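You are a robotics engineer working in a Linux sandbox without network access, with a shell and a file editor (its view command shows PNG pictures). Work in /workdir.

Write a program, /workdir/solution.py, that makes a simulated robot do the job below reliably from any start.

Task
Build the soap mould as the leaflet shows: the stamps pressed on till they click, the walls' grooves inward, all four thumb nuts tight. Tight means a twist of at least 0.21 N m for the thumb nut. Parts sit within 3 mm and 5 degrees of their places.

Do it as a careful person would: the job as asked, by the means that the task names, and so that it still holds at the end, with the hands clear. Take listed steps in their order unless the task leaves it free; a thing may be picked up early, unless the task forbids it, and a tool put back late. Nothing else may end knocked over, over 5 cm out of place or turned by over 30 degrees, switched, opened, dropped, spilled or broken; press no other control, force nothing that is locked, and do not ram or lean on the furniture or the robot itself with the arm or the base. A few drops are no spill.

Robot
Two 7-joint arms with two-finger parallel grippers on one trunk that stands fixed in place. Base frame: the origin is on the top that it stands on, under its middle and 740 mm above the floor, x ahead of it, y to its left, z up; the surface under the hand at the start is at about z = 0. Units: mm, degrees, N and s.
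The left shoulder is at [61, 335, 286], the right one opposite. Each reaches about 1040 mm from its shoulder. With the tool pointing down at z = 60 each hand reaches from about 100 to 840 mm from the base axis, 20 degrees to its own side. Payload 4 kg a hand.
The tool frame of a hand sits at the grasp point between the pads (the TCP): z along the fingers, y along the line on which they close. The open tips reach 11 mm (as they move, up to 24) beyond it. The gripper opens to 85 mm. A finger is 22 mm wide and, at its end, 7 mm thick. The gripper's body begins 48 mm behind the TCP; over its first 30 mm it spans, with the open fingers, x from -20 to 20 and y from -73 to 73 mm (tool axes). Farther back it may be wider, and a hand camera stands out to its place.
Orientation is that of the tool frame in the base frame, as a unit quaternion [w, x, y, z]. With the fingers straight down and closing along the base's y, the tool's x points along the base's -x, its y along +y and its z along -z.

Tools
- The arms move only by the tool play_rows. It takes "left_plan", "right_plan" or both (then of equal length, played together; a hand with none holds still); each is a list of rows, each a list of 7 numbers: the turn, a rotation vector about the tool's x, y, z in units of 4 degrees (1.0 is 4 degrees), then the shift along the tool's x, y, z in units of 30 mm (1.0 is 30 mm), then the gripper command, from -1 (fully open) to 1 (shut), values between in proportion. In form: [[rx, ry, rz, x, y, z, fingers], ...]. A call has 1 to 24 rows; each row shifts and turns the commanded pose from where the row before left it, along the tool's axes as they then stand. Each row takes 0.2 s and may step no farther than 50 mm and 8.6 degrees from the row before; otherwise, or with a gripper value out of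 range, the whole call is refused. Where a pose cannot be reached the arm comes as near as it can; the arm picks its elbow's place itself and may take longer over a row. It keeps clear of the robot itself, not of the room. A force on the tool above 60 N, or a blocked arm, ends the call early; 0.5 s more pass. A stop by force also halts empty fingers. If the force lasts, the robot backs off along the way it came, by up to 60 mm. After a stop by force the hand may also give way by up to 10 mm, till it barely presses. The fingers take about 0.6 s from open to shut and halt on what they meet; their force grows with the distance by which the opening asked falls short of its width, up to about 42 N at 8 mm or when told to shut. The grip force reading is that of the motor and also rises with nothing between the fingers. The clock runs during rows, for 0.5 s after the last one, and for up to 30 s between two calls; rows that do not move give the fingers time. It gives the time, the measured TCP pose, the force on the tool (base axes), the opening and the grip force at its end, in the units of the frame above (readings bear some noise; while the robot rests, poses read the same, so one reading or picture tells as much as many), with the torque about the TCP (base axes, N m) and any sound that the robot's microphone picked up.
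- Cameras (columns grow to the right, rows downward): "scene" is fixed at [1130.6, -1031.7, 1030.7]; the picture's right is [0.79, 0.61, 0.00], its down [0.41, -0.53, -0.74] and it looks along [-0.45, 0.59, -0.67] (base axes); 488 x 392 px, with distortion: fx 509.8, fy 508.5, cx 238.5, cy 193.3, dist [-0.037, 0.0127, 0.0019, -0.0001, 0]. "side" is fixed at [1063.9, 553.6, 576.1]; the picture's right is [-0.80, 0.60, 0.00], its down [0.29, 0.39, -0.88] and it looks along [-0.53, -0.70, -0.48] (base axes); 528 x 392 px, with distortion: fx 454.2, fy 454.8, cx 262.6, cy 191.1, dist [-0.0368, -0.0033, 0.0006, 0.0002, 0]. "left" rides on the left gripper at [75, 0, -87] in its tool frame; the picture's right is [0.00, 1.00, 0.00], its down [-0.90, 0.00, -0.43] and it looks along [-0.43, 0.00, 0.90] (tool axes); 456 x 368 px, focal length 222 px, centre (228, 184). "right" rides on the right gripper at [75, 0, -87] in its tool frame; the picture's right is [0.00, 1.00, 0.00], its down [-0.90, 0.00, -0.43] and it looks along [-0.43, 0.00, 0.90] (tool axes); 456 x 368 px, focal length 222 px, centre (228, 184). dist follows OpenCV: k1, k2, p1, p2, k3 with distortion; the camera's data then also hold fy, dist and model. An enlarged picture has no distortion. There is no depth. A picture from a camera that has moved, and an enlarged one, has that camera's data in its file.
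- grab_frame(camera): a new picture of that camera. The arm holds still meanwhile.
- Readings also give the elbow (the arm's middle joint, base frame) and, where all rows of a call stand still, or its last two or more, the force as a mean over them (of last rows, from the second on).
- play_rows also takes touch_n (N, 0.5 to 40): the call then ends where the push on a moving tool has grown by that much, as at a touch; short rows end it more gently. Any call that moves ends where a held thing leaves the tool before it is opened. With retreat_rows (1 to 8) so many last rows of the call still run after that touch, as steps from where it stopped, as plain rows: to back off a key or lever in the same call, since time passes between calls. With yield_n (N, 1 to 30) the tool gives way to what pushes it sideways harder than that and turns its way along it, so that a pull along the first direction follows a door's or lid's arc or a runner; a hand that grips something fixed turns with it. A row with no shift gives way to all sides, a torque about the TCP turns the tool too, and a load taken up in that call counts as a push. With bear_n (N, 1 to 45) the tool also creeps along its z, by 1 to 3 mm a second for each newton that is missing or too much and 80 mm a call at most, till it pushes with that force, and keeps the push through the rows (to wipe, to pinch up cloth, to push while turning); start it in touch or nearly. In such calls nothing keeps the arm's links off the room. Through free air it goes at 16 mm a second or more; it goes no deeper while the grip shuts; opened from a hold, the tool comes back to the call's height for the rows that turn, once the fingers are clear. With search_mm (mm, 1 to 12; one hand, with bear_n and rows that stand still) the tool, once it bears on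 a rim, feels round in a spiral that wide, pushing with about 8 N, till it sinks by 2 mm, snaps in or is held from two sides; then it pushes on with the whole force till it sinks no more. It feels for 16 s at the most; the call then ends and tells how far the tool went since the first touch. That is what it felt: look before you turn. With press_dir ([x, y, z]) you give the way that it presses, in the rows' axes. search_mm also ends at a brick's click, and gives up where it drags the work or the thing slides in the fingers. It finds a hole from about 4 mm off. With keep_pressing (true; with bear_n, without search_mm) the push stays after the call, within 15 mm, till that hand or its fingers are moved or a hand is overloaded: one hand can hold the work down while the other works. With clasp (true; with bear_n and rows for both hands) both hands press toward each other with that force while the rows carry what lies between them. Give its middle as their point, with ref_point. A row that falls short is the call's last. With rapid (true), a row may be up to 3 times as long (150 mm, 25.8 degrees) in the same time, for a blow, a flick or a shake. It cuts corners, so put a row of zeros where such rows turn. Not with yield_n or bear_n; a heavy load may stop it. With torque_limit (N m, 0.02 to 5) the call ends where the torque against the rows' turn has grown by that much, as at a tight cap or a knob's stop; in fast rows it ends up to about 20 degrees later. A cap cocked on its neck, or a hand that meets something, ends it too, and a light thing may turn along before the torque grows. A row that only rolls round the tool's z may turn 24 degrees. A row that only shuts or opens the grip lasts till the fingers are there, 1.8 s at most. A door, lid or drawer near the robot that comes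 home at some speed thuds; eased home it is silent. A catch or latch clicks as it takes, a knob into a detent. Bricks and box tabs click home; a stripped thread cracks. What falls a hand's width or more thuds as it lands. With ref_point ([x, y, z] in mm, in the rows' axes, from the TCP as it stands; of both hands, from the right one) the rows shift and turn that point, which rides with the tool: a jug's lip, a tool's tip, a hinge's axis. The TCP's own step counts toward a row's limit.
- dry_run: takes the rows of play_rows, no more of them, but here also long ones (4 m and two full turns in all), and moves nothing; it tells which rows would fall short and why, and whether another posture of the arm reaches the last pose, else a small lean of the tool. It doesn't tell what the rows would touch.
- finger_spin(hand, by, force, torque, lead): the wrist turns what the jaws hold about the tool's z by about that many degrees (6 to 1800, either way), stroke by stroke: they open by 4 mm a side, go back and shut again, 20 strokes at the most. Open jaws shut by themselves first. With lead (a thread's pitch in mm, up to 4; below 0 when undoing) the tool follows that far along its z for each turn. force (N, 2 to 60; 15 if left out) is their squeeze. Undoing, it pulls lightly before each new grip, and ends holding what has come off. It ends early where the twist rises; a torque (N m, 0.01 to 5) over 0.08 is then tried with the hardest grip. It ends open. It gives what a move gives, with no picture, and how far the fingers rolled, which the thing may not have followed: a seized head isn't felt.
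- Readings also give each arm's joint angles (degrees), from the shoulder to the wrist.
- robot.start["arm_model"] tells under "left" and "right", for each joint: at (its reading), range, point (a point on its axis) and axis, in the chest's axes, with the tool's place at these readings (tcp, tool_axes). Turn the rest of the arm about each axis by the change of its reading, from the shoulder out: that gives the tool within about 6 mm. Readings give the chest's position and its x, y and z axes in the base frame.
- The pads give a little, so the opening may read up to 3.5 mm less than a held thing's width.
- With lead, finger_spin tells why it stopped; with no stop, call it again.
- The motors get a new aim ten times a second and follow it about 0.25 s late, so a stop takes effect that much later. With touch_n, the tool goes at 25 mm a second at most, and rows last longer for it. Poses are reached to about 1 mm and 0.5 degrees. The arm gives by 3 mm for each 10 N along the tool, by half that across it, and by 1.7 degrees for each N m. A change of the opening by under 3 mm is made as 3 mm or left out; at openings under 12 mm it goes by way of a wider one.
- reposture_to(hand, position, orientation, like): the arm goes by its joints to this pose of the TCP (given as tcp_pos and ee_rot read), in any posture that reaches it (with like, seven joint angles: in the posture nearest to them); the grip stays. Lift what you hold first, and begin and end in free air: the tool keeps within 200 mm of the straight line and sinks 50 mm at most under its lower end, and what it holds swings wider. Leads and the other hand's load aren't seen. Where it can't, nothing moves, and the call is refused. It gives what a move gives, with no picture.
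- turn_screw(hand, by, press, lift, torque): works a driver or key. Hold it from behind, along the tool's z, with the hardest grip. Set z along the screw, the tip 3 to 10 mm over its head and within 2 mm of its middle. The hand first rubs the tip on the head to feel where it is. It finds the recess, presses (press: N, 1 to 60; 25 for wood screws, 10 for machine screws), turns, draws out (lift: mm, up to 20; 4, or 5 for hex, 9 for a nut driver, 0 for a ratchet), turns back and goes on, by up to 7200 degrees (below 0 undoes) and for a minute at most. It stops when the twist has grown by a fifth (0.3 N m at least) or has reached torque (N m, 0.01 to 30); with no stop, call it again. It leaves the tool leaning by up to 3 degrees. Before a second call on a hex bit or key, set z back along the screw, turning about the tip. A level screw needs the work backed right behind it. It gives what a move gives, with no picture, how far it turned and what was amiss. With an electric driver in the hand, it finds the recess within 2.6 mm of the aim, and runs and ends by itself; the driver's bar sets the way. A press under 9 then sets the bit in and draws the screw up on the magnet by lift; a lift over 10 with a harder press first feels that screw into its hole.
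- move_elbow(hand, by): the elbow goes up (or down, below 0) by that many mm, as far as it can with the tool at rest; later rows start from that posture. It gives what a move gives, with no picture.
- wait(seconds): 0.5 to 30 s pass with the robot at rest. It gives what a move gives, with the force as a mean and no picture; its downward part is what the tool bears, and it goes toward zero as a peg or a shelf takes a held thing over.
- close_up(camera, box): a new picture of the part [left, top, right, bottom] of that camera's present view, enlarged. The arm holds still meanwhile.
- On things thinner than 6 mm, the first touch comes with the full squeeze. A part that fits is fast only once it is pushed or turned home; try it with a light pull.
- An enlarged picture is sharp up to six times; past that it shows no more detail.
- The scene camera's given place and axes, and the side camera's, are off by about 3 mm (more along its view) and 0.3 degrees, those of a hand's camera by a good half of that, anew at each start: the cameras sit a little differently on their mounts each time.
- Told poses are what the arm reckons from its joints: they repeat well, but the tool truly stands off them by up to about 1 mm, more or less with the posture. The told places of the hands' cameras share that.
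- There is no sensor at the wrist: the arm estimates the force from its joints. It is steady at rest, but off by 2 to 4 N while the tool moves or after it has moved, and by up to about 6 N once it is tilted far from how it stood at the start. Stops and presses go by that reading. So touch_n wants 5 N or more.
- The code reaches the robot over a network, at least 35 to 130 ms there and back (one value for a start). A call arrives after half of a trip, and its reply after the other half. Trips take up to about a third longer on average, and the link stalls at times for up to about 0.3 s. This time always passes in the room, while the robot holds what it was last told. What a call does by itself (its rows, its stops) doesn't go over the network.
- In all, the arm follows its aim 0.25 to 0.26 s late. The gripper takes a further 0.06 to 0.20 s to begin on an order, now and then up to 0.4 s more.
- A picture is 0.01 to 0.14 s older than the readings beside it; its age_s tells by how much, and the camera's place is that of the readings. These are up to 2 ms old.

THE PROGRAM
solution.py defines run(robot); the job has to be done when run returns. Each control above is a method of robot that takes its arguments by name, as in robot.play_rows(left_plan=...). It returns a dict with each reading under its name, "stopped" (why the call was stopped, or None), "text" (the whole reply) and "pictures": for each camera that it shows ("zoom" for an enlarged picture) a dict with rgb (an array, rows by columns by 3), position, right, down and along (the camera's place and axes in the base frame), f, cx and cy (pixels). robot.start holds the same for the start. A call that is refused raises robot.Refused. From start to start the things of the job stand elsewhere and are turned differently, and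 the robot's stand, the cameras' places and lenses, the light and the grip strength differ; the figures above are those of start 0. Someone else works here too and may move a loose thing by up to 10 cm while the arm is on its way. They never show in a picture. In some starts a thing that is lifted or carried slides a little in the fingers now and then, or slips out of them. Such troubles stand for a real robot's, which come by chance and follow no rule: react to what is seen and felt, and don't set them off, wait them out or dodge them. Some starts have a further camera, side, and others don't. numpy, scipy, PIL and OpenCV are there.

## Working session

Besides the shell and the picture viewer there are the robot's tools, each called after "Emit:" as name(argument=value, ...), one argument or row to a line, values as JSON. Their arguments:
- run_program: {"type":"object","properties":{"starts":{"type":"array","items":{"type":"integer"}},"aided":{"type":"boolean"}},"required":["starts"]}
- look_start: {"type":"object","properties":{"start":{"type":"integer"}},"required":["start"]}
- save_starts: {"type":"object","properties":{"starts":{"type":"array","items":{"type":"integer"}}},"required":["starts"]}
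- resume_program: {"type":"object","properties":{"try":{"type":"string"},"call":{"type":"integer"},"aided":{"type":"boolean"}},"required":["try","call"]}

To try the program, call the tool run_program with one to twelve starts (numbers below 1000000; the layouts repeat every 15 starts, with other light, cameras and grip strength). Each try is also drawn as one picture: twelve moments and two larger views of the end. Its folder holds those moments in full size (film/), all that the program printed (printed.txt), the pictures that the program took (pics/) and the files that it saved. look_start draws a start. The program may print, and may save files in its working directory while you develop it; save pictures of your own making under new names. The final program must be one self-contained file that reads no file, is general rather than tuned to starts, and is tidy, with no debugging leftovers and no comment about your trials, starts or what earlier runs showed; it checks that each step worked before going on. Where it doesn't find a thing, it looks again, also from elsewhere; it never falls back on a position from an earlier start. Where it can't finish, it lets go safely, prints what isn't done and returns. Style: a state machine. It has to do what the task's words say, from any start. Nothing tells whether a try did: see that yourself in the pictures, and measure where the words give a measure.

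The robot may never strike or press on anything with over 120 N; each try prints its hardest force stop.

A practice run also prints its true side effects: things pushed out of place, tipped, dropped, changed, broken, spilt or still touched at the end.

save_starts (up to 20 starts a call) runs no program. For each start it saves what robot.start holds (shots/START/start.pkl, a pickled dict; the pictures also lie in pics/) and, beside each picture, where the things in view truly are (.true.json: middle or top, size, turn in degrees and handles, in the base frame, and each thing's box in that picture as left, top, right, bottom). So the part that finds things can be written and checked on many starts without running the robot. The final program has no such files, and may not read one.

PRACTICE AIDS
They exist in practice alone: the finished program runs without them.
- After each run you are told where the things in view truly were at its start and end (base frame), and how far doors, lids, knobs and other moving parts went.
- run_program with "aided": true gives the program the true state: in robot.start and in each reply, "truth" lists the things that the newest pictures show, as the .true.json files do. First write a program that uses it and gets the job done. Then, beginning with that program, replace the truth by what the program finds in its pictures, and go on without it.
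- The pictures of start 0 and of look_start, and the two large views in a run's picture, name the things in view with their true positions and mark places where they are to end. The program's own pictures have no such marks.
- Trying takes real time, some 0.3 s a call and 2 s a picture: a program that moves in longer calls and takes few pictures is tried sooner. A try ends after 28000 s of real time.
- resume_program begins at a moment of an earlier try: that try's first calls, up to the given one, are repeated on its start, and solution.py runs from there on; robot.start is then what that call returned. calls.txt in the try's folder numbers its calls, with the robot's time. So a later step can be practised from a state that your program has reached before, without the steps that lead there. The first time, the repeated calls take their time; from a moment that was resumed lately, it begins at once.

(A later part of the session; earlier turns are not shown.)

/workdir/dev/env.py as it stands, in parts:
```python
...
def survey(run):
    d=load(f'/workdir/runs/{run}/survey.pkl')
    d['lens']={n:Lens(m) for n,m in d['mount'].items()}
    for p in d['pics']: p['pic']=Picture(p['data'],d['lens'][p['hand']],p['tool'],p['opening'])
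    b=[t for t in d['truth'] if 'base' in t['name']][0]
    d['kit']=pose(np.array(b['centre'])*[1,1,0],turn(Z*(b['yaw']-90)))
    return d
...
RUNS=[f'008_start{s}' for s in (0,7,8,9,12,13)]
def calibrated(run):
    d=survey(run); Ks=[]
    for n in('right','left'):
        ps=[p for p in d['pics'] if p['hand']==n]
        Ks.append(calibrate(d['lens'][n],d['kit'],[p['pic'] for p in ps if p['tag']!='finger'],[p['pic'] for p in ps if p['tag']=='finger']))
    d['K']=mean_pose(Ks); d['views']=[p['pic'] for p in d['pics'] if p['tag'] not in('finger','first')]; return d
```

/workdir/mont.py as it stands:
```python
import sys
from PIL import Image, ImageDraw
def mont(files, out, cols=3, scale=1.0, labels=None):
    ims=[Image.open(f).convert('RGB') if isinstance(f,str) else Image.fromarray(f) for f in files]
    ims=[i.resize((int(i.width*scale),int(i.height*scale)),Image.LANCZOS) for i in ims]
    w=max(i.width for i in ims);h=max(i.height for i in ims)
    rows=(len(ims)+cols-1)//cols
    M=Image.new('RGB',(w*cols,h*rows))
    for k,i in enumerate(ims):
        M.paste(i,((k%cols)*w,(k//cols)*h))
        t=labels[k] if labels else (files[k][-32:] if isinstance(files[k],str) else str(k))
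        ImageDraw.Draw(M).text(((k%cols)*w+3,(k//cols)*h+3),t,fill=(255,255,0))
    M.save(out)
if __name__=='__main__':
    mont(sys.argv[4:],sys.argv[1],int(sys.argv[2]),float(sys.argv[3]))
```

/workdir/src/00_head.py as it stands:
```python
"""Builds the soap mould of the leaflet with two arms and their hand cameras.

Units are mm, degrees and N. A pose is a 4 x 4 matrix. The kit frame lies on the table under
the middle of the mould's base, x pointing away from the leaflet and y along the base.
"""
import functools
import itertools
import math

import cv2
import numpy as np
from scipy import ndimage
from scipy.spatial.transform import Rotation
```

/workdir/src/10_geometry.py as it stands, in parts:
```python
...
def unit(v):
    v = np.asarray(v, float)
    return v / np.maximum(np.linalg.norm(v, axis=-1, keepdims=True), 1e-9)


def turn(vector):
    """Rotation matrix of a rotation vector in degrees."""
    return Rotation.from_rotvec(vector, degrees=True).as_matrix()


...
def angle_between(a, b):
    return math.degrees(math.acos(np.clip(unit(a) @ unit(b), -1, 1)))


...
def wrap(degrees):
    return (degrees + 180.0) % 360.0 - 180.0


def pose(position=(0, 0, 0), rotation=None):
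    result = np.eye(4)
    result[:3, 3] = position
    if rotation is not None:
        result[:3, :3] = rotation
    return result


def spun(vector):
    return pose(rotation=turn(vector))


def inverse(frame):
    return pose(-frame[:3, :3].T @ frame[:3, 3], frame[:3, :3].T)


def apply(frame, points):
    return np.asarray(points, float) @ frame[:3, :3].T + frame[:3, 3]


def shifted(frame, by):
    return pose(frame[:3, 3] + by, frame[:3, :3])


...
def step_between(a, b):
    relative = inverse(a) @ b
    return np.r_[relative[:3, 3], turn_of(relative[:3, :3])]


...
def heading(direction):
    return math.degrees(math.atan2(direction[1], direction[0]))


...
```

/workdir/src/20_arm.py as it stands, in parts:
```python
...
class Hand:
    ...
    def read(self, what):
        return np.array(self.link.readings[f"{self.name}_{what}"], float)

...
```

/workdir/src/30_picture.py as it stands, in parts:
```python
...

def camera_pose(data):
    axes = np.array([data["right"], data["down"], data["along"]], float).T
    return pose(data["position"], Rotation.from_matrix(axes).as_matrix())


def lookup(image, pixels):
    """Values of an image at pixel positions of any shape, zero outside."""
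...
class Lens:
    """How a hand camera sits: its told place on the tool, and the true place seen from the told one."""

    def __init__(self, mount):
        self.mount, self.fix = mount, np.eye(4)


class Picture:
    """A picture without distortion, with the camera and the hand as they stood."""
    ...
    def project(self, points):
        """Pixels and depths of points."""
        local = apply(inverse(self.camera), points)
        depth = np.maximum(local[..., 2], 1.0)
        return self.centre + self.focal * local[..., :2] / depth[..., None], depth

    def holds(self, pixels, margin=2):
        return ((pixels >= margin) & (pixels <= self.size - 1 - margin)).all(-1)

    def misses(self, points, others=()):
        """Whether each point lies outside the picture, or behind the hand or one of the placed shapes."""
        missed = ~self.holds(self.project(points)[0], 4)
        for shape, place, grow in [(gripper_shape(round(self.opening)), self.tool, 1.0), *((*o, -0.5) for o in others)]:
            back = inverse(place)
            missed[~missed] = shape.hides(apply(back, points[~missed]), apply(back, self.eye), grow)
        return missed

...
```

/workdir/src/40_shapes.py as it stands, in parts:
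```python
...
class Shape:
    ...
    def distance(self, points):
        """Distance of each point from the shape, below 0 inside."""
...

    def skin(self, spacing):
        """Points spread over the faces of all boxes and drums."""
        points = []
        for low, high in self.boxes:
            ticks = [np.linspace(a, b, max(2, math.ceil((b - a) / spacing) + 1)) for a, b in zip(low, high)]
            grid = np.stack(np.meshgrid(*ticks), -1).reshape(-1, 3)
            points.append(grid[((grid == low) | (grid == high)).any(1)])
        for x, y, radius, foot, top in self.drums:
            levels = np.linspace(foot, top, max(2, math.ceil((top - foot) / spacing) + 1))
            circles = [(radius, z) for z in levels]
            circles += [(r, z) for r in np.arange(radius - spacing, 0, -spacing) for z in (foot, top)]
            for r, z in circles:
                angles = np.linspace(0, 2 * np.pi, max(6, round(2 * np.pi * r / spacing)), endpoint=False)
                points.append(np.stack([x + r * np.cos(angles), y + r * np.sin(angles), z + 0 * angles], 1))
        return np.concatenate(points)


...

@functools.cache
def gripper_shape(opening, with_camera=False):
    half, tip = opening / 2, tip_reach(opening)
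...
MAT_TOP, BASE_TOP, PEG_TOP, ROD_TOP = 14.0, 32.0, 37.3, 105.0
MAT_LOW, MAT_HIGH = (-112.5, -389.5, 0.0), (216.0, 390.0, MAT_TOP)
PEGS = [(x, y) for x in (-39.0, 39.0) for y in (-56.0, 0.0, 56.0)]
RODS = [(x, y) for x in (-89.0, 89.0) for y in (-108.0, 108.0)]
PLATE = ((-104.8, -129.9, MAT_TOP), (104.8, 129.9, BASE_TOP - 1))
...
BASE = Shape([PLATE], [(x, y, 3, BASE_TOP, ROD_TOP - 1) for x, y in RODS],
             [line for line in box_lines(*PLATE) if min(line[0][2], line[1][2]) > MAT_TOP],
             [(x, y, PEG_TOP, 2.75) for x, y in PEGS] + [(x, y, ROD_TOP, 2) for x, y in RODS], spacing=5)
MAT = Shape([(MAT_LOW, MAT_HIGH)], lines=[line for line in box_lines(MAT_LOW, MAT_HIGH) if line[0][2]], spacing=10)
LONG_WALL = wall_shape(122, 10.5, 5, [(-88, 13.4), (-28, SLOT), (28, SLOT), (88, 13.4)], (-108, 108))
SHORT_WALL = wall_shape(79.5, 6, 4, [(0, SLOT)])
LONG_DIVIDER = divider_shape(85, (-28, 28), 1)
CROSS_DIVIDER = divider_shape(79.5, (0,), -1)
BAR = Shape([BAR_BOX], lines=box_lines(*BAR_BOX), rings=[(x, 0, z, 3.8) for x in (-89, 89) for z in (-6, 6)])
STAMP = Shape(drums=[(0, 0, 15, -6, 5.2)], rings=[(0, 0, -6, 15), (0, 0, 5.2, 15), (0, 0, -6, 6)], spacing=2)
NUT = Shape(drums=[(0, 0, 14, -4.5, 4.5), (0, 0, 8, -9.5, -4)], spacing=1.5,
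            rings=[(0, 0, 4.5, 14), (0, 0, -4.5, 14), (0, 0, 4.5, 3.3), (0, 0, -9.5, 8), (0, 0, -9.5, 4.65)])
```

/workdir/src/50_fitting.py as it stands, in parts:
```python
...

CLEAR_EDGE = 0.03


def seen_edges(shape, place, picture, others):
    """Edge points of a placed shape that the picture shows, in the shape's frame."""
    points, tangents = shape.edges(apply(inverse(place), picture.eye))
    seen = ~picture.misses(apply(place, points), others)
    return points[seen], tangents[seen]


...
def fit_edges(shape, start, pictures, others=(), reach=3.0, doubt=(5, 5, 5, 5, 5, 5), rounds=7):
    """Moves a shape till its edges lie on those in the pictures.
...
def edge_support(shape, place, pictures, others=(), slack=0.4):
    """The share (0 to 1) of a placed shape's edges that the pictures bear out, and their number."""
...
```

```bash
cd /workdir
python3 - <<'E'
s=open('/workdir/src/30_picture.py').read()
s=s.replace('''        self.mount, self.fix = mount, np.eye(4)
''','''        self.mount, self.fix = mount, np.eye(4)
        self.grey = np.array([0.04, 0.08], np.float32)
''').replace('"""How a hand camera sits: its told place on the tool, and the true place seen from the told one."""','"""A hand camera: its told place on the tool, its true place seen from there, and its colour cast."""')
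s=s.rstrip('\n')+'''

    @functools.cached_property
    def edge_maps(self):
        """For each of several edge directions, how clearly each pixel lies on such an edge (0 to 255)."""
        uu, uv, vv = ((a * b).sum(2) for a, b in itertools.combinations_with_replacement((self.slope_u, self.slope_v), 2))
        maps = []
        for angle in np.arange(DIRECTIONS) * np.pi / DIRECTIONS:
            c, s = math.cos(angle), math.sin(angle)
            along = np.maximum(uu * c * c + 2 * uv * c * s + vv * s * s, 0)
            strength = np.maximum(np.sqrt(np.maximum(uu + vv - along, 0)) - np.sqrt(along) - 0.004, 0)
            maps.append((255 * strength / (strength + CLEAR_EDGE)).astype(np.uint8))
        return np.array(maps)

    def line_marks(self, starts, ends, count):
        """For lines in space: the summed edge marks of so many points on each, and how many are in view."""
        a, b = self.project(starts)[0].astype(np.float32), self.project(ends)[0].astype(np.float32)
        way = b - a
        pixels = a[..., None, :] + way[..., None, :] * ((np.arange(count, dtype=np.float32) + 0.5) / count)[:, None]
        inside = self.holds(pixels)
        column, row = np.moveaxis((pixels * inside[..., None] + 0.5).astype(np.int32), -1, 0)
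        marks = self.edge_maps[direction_index(way)[..., None], row, column]
        return (marks * inside).sum(-1) / 255, inside.sum(-1)

    @functools.cached_property
    def chroma(self):
        """The logarithms of red over green and of green over blue."""
        logs = np.log(cv2.GaussianBlur(self.rgb.astype(np.float32), (0, 0), 0.7) + 4)
        return logs[..., :2] - logs[..., 1:]

    def tint(self, colour, pixels):
        """How well (0 to 1) the pixels match a colour, given as a range of chroma and a tolerance."""
        low, high, tolerance = colour
        chroma = lookup(self.chroma, pixels) - self.lens.grey
        off = np.maximum(np.maximum(low - chroma, chroma - high), 0)
        return np.exp(-0.5 * (off ** 2).sum(-1) / tolerance ** 2) * self.holds(pixels)
'''
s=s.replace('''def camera_pose(data)''','''CLEAR_EDGE = 0.03
DIRECTIONS = 16


def direction_index(ways):
    return np.round(np.arctan2(ways[..., 1], ways[..., 0]) / np.pi * DIRECTIONS).astype(int) % DIRECTIONS


def camera_pose(data)''')
open('/workdir/src/30_picture.py','w').write(s)
s=open('/workdir/src/50_fitting.py').read().replace("CLEAR_EDGE = 0.03\n\n\n","")
open('/workdir/src/50_fitting.py','w').write(s)
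E
cat > src/45_kinds.py <<'E'

# ---------------------------------------------------------------- the kit, as the leaflet shows it

HALF_TURNS = (np.eye(4), spun(Y * 180), spun(Z * 180), spun(X * 180))
YELLOW = ((0.08, 0.75), (0.5, 3.0), 0.07)


@dataclasses.dataclass(frozen=True, eq=False)
class Kind:
    """A sort of part.

    seats: where such parts belong, in the kit frame. entry: how far above its seat a part first meets
    the rest. twins: the half turns that leave it the same. colour: as Picture.tint takes it.
    """

    name: str
    shape: Shape
    colour: tuple
    seats: list
    entry: float
    twins: tuple = HALF_TURNS[:1]

    @property
    def is_round(self):
        return not len(self.shape.boxes)


def seat(x, y, z, yaw=0.0):
    return pose((x, y, z), turn(Z * yaw))


def stamp_kind(name, colour, pegs):
    return Kind(f"{name} stamp", STAMP, colour, [seat(x, y, BASE_TOP + 6) for x, y in pegs], 5.5)


STAMPS = [stamp_kind("honey", YELLOW, [(-39, -56), (39, 56)]),
          stamp_kind("mint", ((-0.9, 0.4), (-0.4, 0.9), 0.08), [(-39, 0), (39, 0)]),
          stamp_kind("lavender", ((0.2, -0.8), (0.55, -0.35), 0.08), [(-39, 56), (39, -56)])]
SLABS = [Kind("long wall", LONG_WALL, ((0.3, 0.22), (0.42, 0.36), 0.04),
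              [seat(86.5, 0, BASE_TOP + 22.5, 90), seat(-86.5, 0, BASE_TOP + 22.5, -90)], ROD_TOP - BASE_TOP),
         Kind("short wall", SHORT_WALL, ((0.2, 0.37), (0.36, 0.55), 0.04),
              [seat(0, 88, BASE_TOP + 22.5, 180), seat(0, -88, BASE_TOP + 22.5)], 45.0),
         Kind("long divider", LONG_DIVIDER, ((-0.06, -0.05), (0.12, 0.2), 0.04),
              [seat(0, 0, BASE_TOP + 21, 90)], 45.0, HALF_TURNS[::2]),
         Kind("cross divider", CROSS_DIVIDER, ((-0.65, -0.04), (-0.3, 0.07), 0.05),
              [seat(0, 28, BASE_TOP + 21), seat(0, -28, BASE_TOP + 21)], 45.0, HALF_TURNS[::2]),
         Kind("clamp bar", BAR, ((-0.27, 0.15), (-0.12, 0.32), 0.04),
              [seat(0, 108, WALL_TOP + 6), seat(0, -108, WALL_TOP + 6)], ROD_TOP - WALL_TOP, HALF_TURNS)]
NUTS = Kind("thumb nut", NUT, YELLOW, [seat(x, y, BAR_TOP + 9.5) for x, y in RODS], ROD_TOP - BAR_TOP)
STEPS = [STAMPS, *([kind] for kind in SLABS), [NUTS]]
E
sed -i 's/^MAT_LOW, MAT_HIGH/WALL_TOP, BAR_TOP = BASE_TOP + 45, BASE_TOP + 57\nMAT_LOW, MAT_HIGH/' src/40_shapes.py
sed -i 's/^import functools/import dataclasses\nimport functools/' src/00_head.py
cat > src/55_finding.py <<'E'

# ---------------------------------------------------------------- finding things in pictures

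SEARCH_LOW, SEARCH_HIGH = np.array([-330.0, -640.0]), np.array([300.0, 600.0])


def picture_lines(picture, shortest):
    """The rays through both ends of each straight line in a picture."""
    grey = cv2.cvtColor(picture.rgb, cv2.COLOR_RGB2GRAY)
    detector = cv2.createLineSegmentDetector(quant=1.0)
    found = [detector.detect(image)[0] for image in (grey, np.clip(128 + 150 * picture.chroma[..., 0], 0, 255).astype(np.uint8))]
    lines = np.concatenate([np.zeros((0, 2, 2))] + [f.reshape(-1, 2, 2) for f in found if f is not None])
    return picture.rays(lines[np.linalg.norm(lines[:, 1] - lines[:, 0], axis=1) > shortest])


def at_height(picture, rays, heights):
    return picture.eye + rays * ((heights - picture.eye[2]) / np.minimum(rays[..., 2], -0.05))[..., None]


def box_marks(half, places, pictures):
    """For many poses of a box, how well (0 to 1) the pictures show its long edges and its short ones."""
    signs = np.array([np.insert(pair, axis, 0) for axis in range(3) for pair in itertools.product((-1, 1), repeat=2)])
    reach = (signs == 0) * half
    ends = [np.einsum("nij,ej->nei", places[:, :3, :3], signs * half + s * reach) + places[:, None, :3, 3] for s in (-1, 1)]
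    marks, counts = np.zeros((2, len(places), 12))
    for picture in pictures:
        eye = np.einsum("nji,nj->ni", places[:, :3, :3], picture.eye - places[:, :3, 3])
        facing = (eye[:, None] * signs > half + 20).any(-1)
        for edges, count in ((slice(0, 4), 14), (slice(4, 12), 3)):
            mark, seen = picture.line_marks(ends[0][:, edges], ends[1][:, edges], count)
            marks[:, edges] += mark * facing[:, edges]
            counts[:, edges] += seen * facing[:, edges]
    return marks[:, :4].sum(1) / (counts[:, :4].sum(1) + 8), marks[:, 4:].sum(1) / (counts[:, 4:].sum(1) + 4)


def find_base(pictures):
    """The kit frame, from the edges of the base and of the mat under it. None if they aren't seen."""
    half = np.array([*PLATE[1][:2], 0.0])
    places = []
    for picture in pictures:
        for a, b in at_height(picture, picture_lines(picture, 35), PLATE[1][2]):
            if not 60 < np.linalg.norm(b - a) < 290:
                continue
            for axis, side in itertools.product((0, 1), (-1, 1)):
                frame = pose((a + b) / 2, turn(Z * (heading(b - a) - 90 * axis)))
                room = max(half[axis] - np.linalg.norm(b - a) / 2, 0) + 6
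                places += [frame @ pose(np.roll([slide, side * half[1 - axis]], axis).tolist() + [0])
                           for slide in np.arange(-room, room, 2.5)]
    if not places:
        return None
    places = np.array(places)
    corners = np.array([(-1, -1, 0), (1, -1, 0), (1, 1, 0), (-1, 1, 0)]) * half
    corners = np.einsum("nij,ej->nei", places[:, :3, :3], corners) + places[:, None, :3, 3]
    marks, counts = np.sum([p.line_marks(corners, np.roll(corners, 1, 1), 12) for p in pictures], 0)
    score = np.sqrt(marks / (counts + 3)).sum(1)
    tried, best = [], (0.75, None)
    for place in places[np.argsort(-score)[:400]]:
        if len(tried) < 12 and all(np.linalg.norm(place[:3, 3] - other) > 6 for other in tried):
            tried.append(place[:3, 3])
            kit = fit_edges(BASE, shifted(place, -Z * PLATE[1][2]), pictures, reach=6, doubt=(8, 8, 1, 0.1, 0.1, 4))
            for option in (kit, kit @ spun(Z * 180)):
                support = sum(edge_support(shape, option, pictures, slack=2.5)[0] for shape in (BASE, MAT))
                best = max(best, (support, option), key=lambda entry: entry[0])
    return best[1]


def measure_grey(lens, kit, pictures):
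    """Takes the camera's colour cast from the grey mat."""
    spots = np.stack(np.meshgrid(np.arange(-105, 210, 8.0), np.arange(-385, 385, 8.0), MAT_TOP), -1).reshape(-1, 3)
    pixels = [picture.project(apply(kit, spots))[0] for picture in pictures]
    chroma = np.concatenate([lookup(p.chroma, where[p.holds(where)]) for p, where in zip(pictures, pixels)])
    for width in (0.25, 0.15, 0.08):
        near = np.linalg.norm(chroma - lens.grey, axis=1) < width
        if near.sum() > 50:
            lens.grey = np.median(chroma[near], 0)


def lines_in_space(pictures, kit, known):
    """Straight edges above the table that several pictures agree on and no known shape explains."""
    heights, rises = np.meshgrid(np.arange(-2, 125, 2.0), np.linspace(-1, 1, 25) * np.abs(np.linspace(-1, 1, 25)) ** 0.5)
    lines = []
    for picture in pictures:
        others = [p for p in pictures if 40 < np.linalg.norm(p.eye - picture.eye) < 420]
        for rays in picture_lines(picture, 30):
            rough = at_height(picture, rays, np.full(2, 35.0))
            middle = apply(inverse(kit), rough.mean(0))[:2]
            if not others or (middle < SEARCH_LOW).any() or (middle > SEARCH_HIGH).any():
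                continue
            near = [p for p in others if p.holds(p.project(rough)[0], -20).any()]
            rise = (rises * min(0.2 * np.linalg.norm(rough[1] - rough[0]), 36)).ravel()
            starts, ends = (at_height(picture, ray, heights.ravel() + s * rise) for ray, s in zip(rays, (-1, 1)))
            marks, counts = sum((np.array(p.line_marks(starts, ends, 8)) for p in near), np.zeros((2, len(rise))))
            score = marks / (counts + 6) - 0.04 * np.abs(rises.ravel())
            for _ in range(2):
                best = score.argmax()
                if score[best] > 0.2:
                    lines.append((score[best], starts[best], ends[best]))
                score = np.where(np.abs(heights.ravel() - heights.ravel()[best]) > 8, score - 0.03, 0)
    kept = []
    for _, a, b in sorted(lines, key=lambda line: -line[0] * np.linalg.norm(line[2] - line[1]) ** 0.3):
        spots = np.linspace(a, b, 5)
        if spots[2, 2] < 3 or any(shape.distance(apply(inverse(place), spots)).max() < 2.5 for shape, place in known):
            continue
        if not any(np.linalg.norm(np.cross(spots - p, unit(q - p)), axis=1).max() < 2.5
                   and np.linalg.norm(spots[2] - (p + q) / 2) < 0.5 * np.linalg.norm(q - p) for p, q in kept):
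            kept.append((a, b))
    return kept


def colour_share(kind, place, pictures, others=()):
    """How much of the surface of a placed part has the colour of its kind in the pictures."""
    skin = kind.shape.skin(6.0 if kind.is_round else 9.0) * (0.97, 0.8, 0.9)
    marks = [np.zeros(1)]
    for picture in pictures:
        seen = apply(place, skin[~picture.misses(apply(place, skin), others)])
        marks.append(picture.tint(kind.colour, picture.project(seen)[0]))
    return np.concatenate(marks).mean()


def slab_guess(kind, a, b, pictures, kit):
    """The likeliest pose of a slab that has the line from a to b as one of its long edges, with a score."""
    half = kind.shape.high
    room = half[0] - np.linalg.norm(b - a) / 2 + 8
    if room < 0:
        return 0.0, None
    along = unit(b - a)
    across = unit(np.cross(Z, along))
    frame = pose((a + b) / 2, np.column_stack([along, across, np.cross(along, across)]))
    places = np.array([frame @ spun(X * roll) @ pose((0, side * half[1], -half[2]))
                       for roll in range(0, 360, 10) for side in (-1, 1)])
    middles = places[:, :3, 3]
    foot = middles[:, 2] - np.abs(places[:, 2, 1:3]) @ half[1:]
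    tints = sum(p.tint(kind.colour, p.project(middles[:, None] + np.linspace(a - b, b - a, 5) * 0.4)[0]).mean(1) for p in pictures)
    seen = sum(p.holds(p.project(middles)[0]) for p in pictures)
    score = (box_marks(np.array([half[0] - room + 8, *half[1:]]), places, pictures)[0]
             * (foot > -4) * np.minimum(2 * tints / (seen + 0.1), 1) * (1 - 0.3 * np.abs(places[:, 2, 1] * places[:, 2, 2])))
    if score.max() < 0.12:
        return 0.0, None
    places = np.array([place @ pose(X * slide) for place in places[np.argsort(-score)[:3]]
                       for slide in np.arange(-room, room + 1, 1.5)])
    long_edges, short_edges = box_marks(half, places, pictures)
    score = long_edges + 0.7 * short_edges
    return score.max(), places[score.argmax()]


def fit_slab(kind, guess, pictures, others, reach=3.0):
    """Fits a slab to the pictures in each way round that it could lie. Gives its edge support and pose."""
    doubt = (5, 3, 3, 6, 2, 2)
    place = guess
    for span in (reach, 1.5):
        options = [place @ flip for flip in HALF_TURNS]
        place = max(options, key=lambda option: edge_support(kind.shape, option, pictures, others, span / 2)[0])
        place = fit_edges(kind.shape, place, pictures, others, span, doubt, rounds=5)
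    return max(((edge_support(kind.shape, place @ flip, pictures, others)[0], place @ flip) for flip in HALF_TURNS),
               key=lambda entry: entry[0])


def overlap(shape, place, others):
    """How deep a placed shape reaches into any of the others."""
    points = apply(place, shape.skin(8.0))
    return max([0.0] + [-other.distance(apply(inverse(where), points)).min() for other, where in others])


def views_of(point, pictures, margin=-40):
    return [picture for picture in pictures if picture.holds(picture.project(point)[0], margin)]


def find_slabs(wanted, pictures, kit, known):
    """Poses for the slabs wanted (a count for each kind), as a list of kind and pose."""
    guesses = []
    for a, b in lines_in_space(pictures, kit, known):
        views = views_of((a + b) / 2, pictures)
        guesses += [(*slab_guess(kind, a, b, views, kit), kind) for kind in wanted]
    guesses = sorted((guess for guess in guesses if guess[0] > 0.3), key=lambda guess: -guess[0])
    fits, tried = [], []
    for _, guess, kind in guesses:
        alike = [place for other, place in tried if other is kind]
        if len(alike) >= 6 + 6 * wanted[kind] or any(np.linalg.norm(guess[:3, 3] - place[:3, 3]) < 4 for place in alike):
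            continue
        views = views_of(guess[:3, 3], pictures)
        _, place = fit_slab(kind, guess, views, ())
        tried += [(kind, guess), (kind, place)][:1]
        support = edge_support(kind.shape, place, views, known, 0.8)[0]
        fits.append((support + 0.3 * min(colour_share(kind, place, views, known), 0.8), kind, place))
    found = []
    for score, kind, place in sorted(fits, key=lambda fit: -fit[0]):
        placed = [(other.shape, where) for other, where in found]
        if (score > 0.6 and sum(other is kind for other, _ in found) < wanted[kind]
                and overlap(kind.shape, place, [*known, *placed]) < 2.5
                and all(np.linalg.norm(place[:3, 3] - where[:3, 3]) > 8 for _, where in placed)):
            found.append((kind, place))
            DEBUG.append((kind.name, score))
    return found
E
python3 - <<'E'
s=open('/workdir/src/40_shapes.py').read()
s=s.replace("    def skin(self, spacing):","    @functools.cache\n    def skin(self, spacing):")
open('/workdir/src/40_shapes.py','w').write(s)
E
cat >> dev/env.py <<'E'
DEBUG=[]
def match_truth(d,kind,T):
    key=kind.name.replace(' wall',' mould wall').replace(' stamp',' soap stamp')
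    c=[(np.linalg.norm(np.array(t['centre'])-T[:3,3]),t) for t in d['truth'] if t['name']==key]
    return min(c,key=lambda e:e[0]) if c else (0,dict(tilt=-1,yaw=0))
E
cat > /tmp/a.py <<'E'
exec(open('/workdir/dev/env.py').read())
for r in RUNS:
    d=survey(r); t=time.time(); K=find_base([p['pic'] for p in d['pics'] if p['tag']=='first']); print(r,step_between(d['kit'],K) if K is not None else None,time.time()-t)
    d=calibrated(r); K=d['K']
    for n,l in d['lens'].items(): measure_grey(l,K,[p for p in d['views'] if p.lens is l])
    t=time.time(); known=[(BASE,K),(MAT,K)]
    n=len(lines_in_space(d['views'],K,known)); t1=time.time()
    DEBUG.clear(); F=find_slabs({k:len(k.seats) for k in SLABS},d['views'],K,known); print('  lines',n,round(t1-t,1),round(time.time()-t1,1))
    for (k,T),dbg in zip(F,DEBUG):
        e,tt=match_truth(d,k,T); print(f"   {k.name:14s} {dbg[1]:.2f} err {e:.1f} tilt {angle_between(T[:3,2],Z):.0f}/{tt['tilt']} yaw {wrap(heading(T[:3,0])-tt['yaw']):.0f}")
E
python3 /tmp/a.py
```

```text
Still running in the background as job /tmp/bash_jobs.1000/55eea43c830f (pid 3217).
```

```bash
cat /tmp/bash_jobs.1000/55eea43c830f/stdout 2>/dev/null | tail -30; cat /tmp/bash_jobs.1000/55eea43c830f/stderr 2>/dev/null | tail; cat /tmp/bash_jobs.1000/55eea43c830f/rc 2>/dev/null; kill -- -$(cat /tmp/bash_jobs.1000/55eea43c830f/pid) 2>/dev/null; cd /workdir; ls; wc -l src/* dev/*
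```

```text
__pycache__
build.sh
dev
mont.py
pics
runs
shots
solution.py
src
start0
v
   15 src/00_head.py
   88 src/10_geometry.py
  161 src/20_arm.py
  122 src/30_picture.py
  184 src/40_shapes.py
   50 src/45_kinds.py
  121 src/50_fitting.py
  193 src/55_finding.py
    5 dev/cal1.pkl
   63 dev/cal1.py
   40 dev/cal2.py
   23 dev/e1.py
   21 dev/e2.py
   17 dev/e3.py
   31 dev/e4.py
   35 dev/e5.py
   28 dev/e6.py
   22 dev/e7.py
   33 dev/env.py
   36 dev/geo.py
   47 dev/lib0.py
    5 dev/pm.py
  103 dev/x1.py
    8 dev/x2.py
   20 dev/x3.py
   26 dev/x4.py
 1497 total
```

```bash
cd /workdir; cat src/00_head.py src/10_geometry.py src/20_arm.py
```

```text
"""Builds the soap mould of the leaflet with two arms and their hand cameras.

Units are mm, degrees and N. A pose is a 4 x 4 matrix. The kit frame lies on the table under
the middle of the mould's base, x pointing away from the leaflet and y along the base.
"""
import dataclasses
import functools
import itertools
import math

import cv2
import numpy as np
from scipy import ndimage
from scipy.spatial.transform import Rotation


# ---------------------------------------------------------------- geometry

X, Y, Z = np.eye(3)
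DOWN = np.diag([-1.0, 1.0, -1.0])


def unit(v):
    v = np.asarray(v, float)
    return v / np.maximum(np.linalg.norm(v, axis=-1, keepdims=True), 1e-9)


def turn(vector):
    """Rotation matrix of a rotation vector in degrees."""
    return Rotation.from_rotvec(vector, degrees=True).as_matrix()


def turn_of(rotation):
    return Rotation.from_matrix(rotation).as_rotvec(degrees=True)


def angle_between(a, b):
    return math.degrees(math.acos(np.clip(unit(a) @ unit(b), -1, 1)))


def swing(a, b):
    """The least rotation vector that takes direction a to direction b."""
    axis = np.cross(a, b)
    if np.linalg.norm(axis) < 1e-6:
        axis = np.cross(a, X if abs(unit(a)[0]) < 0.9 else Y)
    return unit(axis) * angle_between(a, b)


def wrap(degrees):
    return (degrees + 180.0) % 360.0 - 180.0


def pose(position=(0, 0, 0), rotation=None):
    result = np.eye(4)
    result[:3, 3] = position
    if rotation is not None:
        result[:3, :3] = rotation
    return result


def spun(vector):
    return pose(rotation=turn(vector))


def inverse(frame):
    return pose(-frame[:3, :3].T @ frame[:3, 3], frame[:3, :3].T)


def apply(frame, points):
    return np.asarray(points, float) @ frame[:3, :3].T + frame[:3, 3]


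def shifted(frame, by):
    return pose(frame[:3, 3] + by, frame[:3, :3])


def nudged(frame, step):
    """The frame moved by step: a shift and a rotation vector, both in its own axes."""
    return frame @ pose(step[:3], turn(step[3:]))


def step_between(a, b):
    relative = inverse(a) @ b
    return np.r_[relative[:3, 3], turn_of(relative[:3, :3])]


def mean_pose(frames):
    mean = np.mean(frames, 0)
    return pose(mean[:3, 3], Rotation.from_matrix(mean[:3, :3]).as_matrix())


def heading(direction):
    return math.degrees(math.atan2(direction[1], direction[0]))


def tool_rotation(yaw, lean=(0, 0, 0)):
    return turn(lean) @ turn(Z * yaw) @ DOWN


def yaw_and_lean(rotation):
    lean = swing(-Z, rotation[:, 2])
    return heading(-(turn(lean).T @ rotation)[:, 0]), lean


# ---------------------------------------------------------------- arms

UPPER_ARM, FOREARM, WRIST_TO_TCP = 420.9, 314.5, 309.5
SWIVELS = (20, 5, 35, -10, 50)
FULL_OPENING = 85.0


class Setback(Exception):
    """A step did not work; the state machine decides what comes next."""


def signed_angle(a, b, axis):
    return np.degrees(np.arctan2((np.cross(a, b) * axis).sum(-1), (a * b).sum(-1)))


class Arm:
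    """Kinematics of one arm, taken as a ball shoulder, a hinge elbow and a ball wrist."""

    def __init__(self, name, start):
        self.side = 1.0 if name == "left" else -1.0
        points = np.array(start["arm_model"][name]["point"])
        self.shoulder = np.array(start["chest position"]) + [*points[0, :2], points[1, 2]]

    def _elbow_axes(self, wrist):
        reach = unit(wrist - self.shoulder)
        up = unit(Z - reach * reach[..., 2:])
        return reach, up, self.side * np.cross(up, reach)

    def swivel_of(self, tool, elbow):
        _, up, out = self._elbow_axes(tool[:3, 3] - WRIST_TO_TCP * tool[:3, 2])
        return math.degrees(math.atan2((elbow - self.shoulder) @ out, (elbow - self.shoulder) @ up))

    def solve(self, tools, swivel):
        """Joint angles, elbows, wrists and slack (degrees to the nearest limit, joint 7 apart)."""
        along = tools[..., :3, 2]
        wrist = tools[..., :3, 3] - WRIST_TO_TCP * along
        span = np.linalg.norm(wrist - self.shoulder, axis=-1)
        reach, up, out = self._elbow_axes(wrist)
        cosine = np.clip((UPPER_ARM ** 2 + span ** 2 - FOREARM ** 2) / (2 * UPPER_ARM * span), -1, 0.99999)[..., None]
        angle = np.radians(np.asarray(swivel, float))[..., None]
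        upper = cosine * reach + np.sqrt(1 - cosine ** 2) * (np.cos(angle) * up + np.sin(angle) * out)
        elbow = self.shoulder + UPPER_ARM * upper
        fore = unit(wrist - elbow)
        hinge2 = unit(np.cross(Z, upper))
        hinge4 = unit(np.cross(upper, fore))
        hinge6 = unit(np.cross(fore, along))
        joints = np.stack([
            -self.side * np.degrees(np.arctan2(upper[..., 1], upper[..., 0])),
            signed_angle(Z, upper, hinge2),
            self.side * signed_angle(hinge2, hinge4, upper),
            signed_angle(upper, fore, hinge4),
            self.side * signed_angle(hinge4, hinge6, fore),
            signed_angle(fore, along, hinge6),
            self.side * signed_angle(hinge6, -tools[..., :3, 1], along)], -1)
        slack = np.min([(UPPER_ARM + FOREARM - 6 - span) * 0.6, 144 - joints[..., 3], 117 - joints[..., 5],
                        150 - np.abs(joints[..., 4])], axis=0)
        return joints, elbow, wrist, slack

    def ease(self, tools):
        """How comfortably each pose is reached: degrees of slack, below 0 if out of reach."""
        best = []
        for swivel in SWIVELS:
            joints, _, _, slack = self.solve(tools, swivel)
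            best.append(np.minimum(slack, (160 - np.abs(joints[..., 6])) * 0.7) - 0.25 * abs(swivel - SWIVELS[0]))
        return np.max(best, axis=0)


def glide(start, goal, yaw_change=None, step=45.0, turn_step=8.0):
    """Poses along a straight way from start to goal, the turn split into yaw and lean."""
    yaw, lean = yaw_and_lean(start[:3, :3])
    goal_yaw, goal_lean = yaw_and_lean(goal[:3, :3])
    if yaw_change is None:
        yaw_change = wrap(goal_yaw - yaw)
    way = goal[:3, 3] - start[:3, 3]
    bend = np.linalg.norm(goal_lean - lean)
    angle = math.hypot(yaw_change, bend) + 0.5 * bend * math.radians(np.linalg.norm(lean + goal_lean) / 2)
    count = max(1, math.ceil(np.linalg.norm(way) / step), math.ceil(angle / turn_step))
    return [pose(start[:3, 3] + t * way, tool_rotation(yaw + t * yaw_change, lean + t * (goal_lean - lean)))
            for t in np.arange(1, count + 1) / count]


class Link:
    """The robot, with its newest readings."""

    def __init__(self, robot):
        self.robot = robot
        self.readings = dict(robot.start)

    def call(self, control, **arguments):
        reply = getattr(self.robot, control)(**arguments)
        self.readings.update(reply)
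        return reply


class Hand:
    """One arm with its gripper and camera."""

    def __init__(self, link, name):
        self.link, self.name = link, name
        self.arm = Arm(name, link.readings)
        self.command = -1.0
        self.lens = Lens(inverse(self.tool) @ camera_pose(link.readings["pictures"][name]))

    def read(self, what):
        return np.array(self.link.readings[f"{self.name}_{what}"], float)

    @property
    def tool(self):
        w, x, y, z = self.read("ee_rot")
        return pose(self.read("tcp_pos"), Rotation.from_quat([x, y, z, w]).as_matrix())

    @property
    def opening(self):
        return float(self.read("opening"))

    @property
    def swivel(self):
        return self.arm.swivel_of(self.tool, self.read("elbow"))

    def play(self, poses, rest=0, **options):
        """Goes through the poses, counted from where the tool stands, and gives the last reply."""
        rows, before = [], self.tool
        for after in poses:
            step = step_between(before, after)
            rows.append([*(step[3:] / 4).tolist(), *(step[:3] / 30).tolist(), self.command])
            before = after
        rows += [[0.0] * 6 + [self.command]] * rest
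        for first in range(0, len(rows), 24):
            reply = self.link.call("play_rows", **{f"{self.name}_plan": rows[first:first + 24]}, **options)
            if reply["stopped"]:
                break
        return reply

    def way_to(self, goal, start=None, roll=None):
        """A straight way to the goal that turns the wrist the way it has room, and its end roll."""
        start = self.tool if start is None else start
        roll = self.read("joint angles")[6] if roll is None else roll
        change = wrap(yaw_and_lean(goal[:3, :3])[0] - yaw_and_lean(start[:3, :3])[0])
        way = glide(start, goal, change)
        swivels = np.linspace(self.swivel, SWIVELS[0], len(way) + 1)
        rolls = np.unwrap(self.arm.solve(np.array([start] + way), swivels)[0][:, 6], period=360)
        end = roll + rolls[-1] - rolls[0]
        if abs(end) > 185:
            change += self.arm.side * math.copysign(360, end)
            way, end = glide(start, goal, change), end - math.copysign(360, end)
        return way, end

    def miss(self, goal):
        step = step_between(self.tool, goal)
        return np.linalg.norm(step[:3]), np.linalg.norm(step[3:])

    def open_to(self, width):
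        self.command = float(np.interp(width, [0, 7.6, 20.9, 42.8, 51.2, 69.0, FULL_OPENING],
                                       [1, 0.8, 0.5, 0, -0.2, -0.6, -1]))
        self.play([], rest=1)

    def picture(self, box):
        reply = self.link.robot.close_up(camera=self.name, box=[float(v) for v in box])
        return Picture(reply["pictures"]["zoom"], self.lens, self.tool, self.opening)
```

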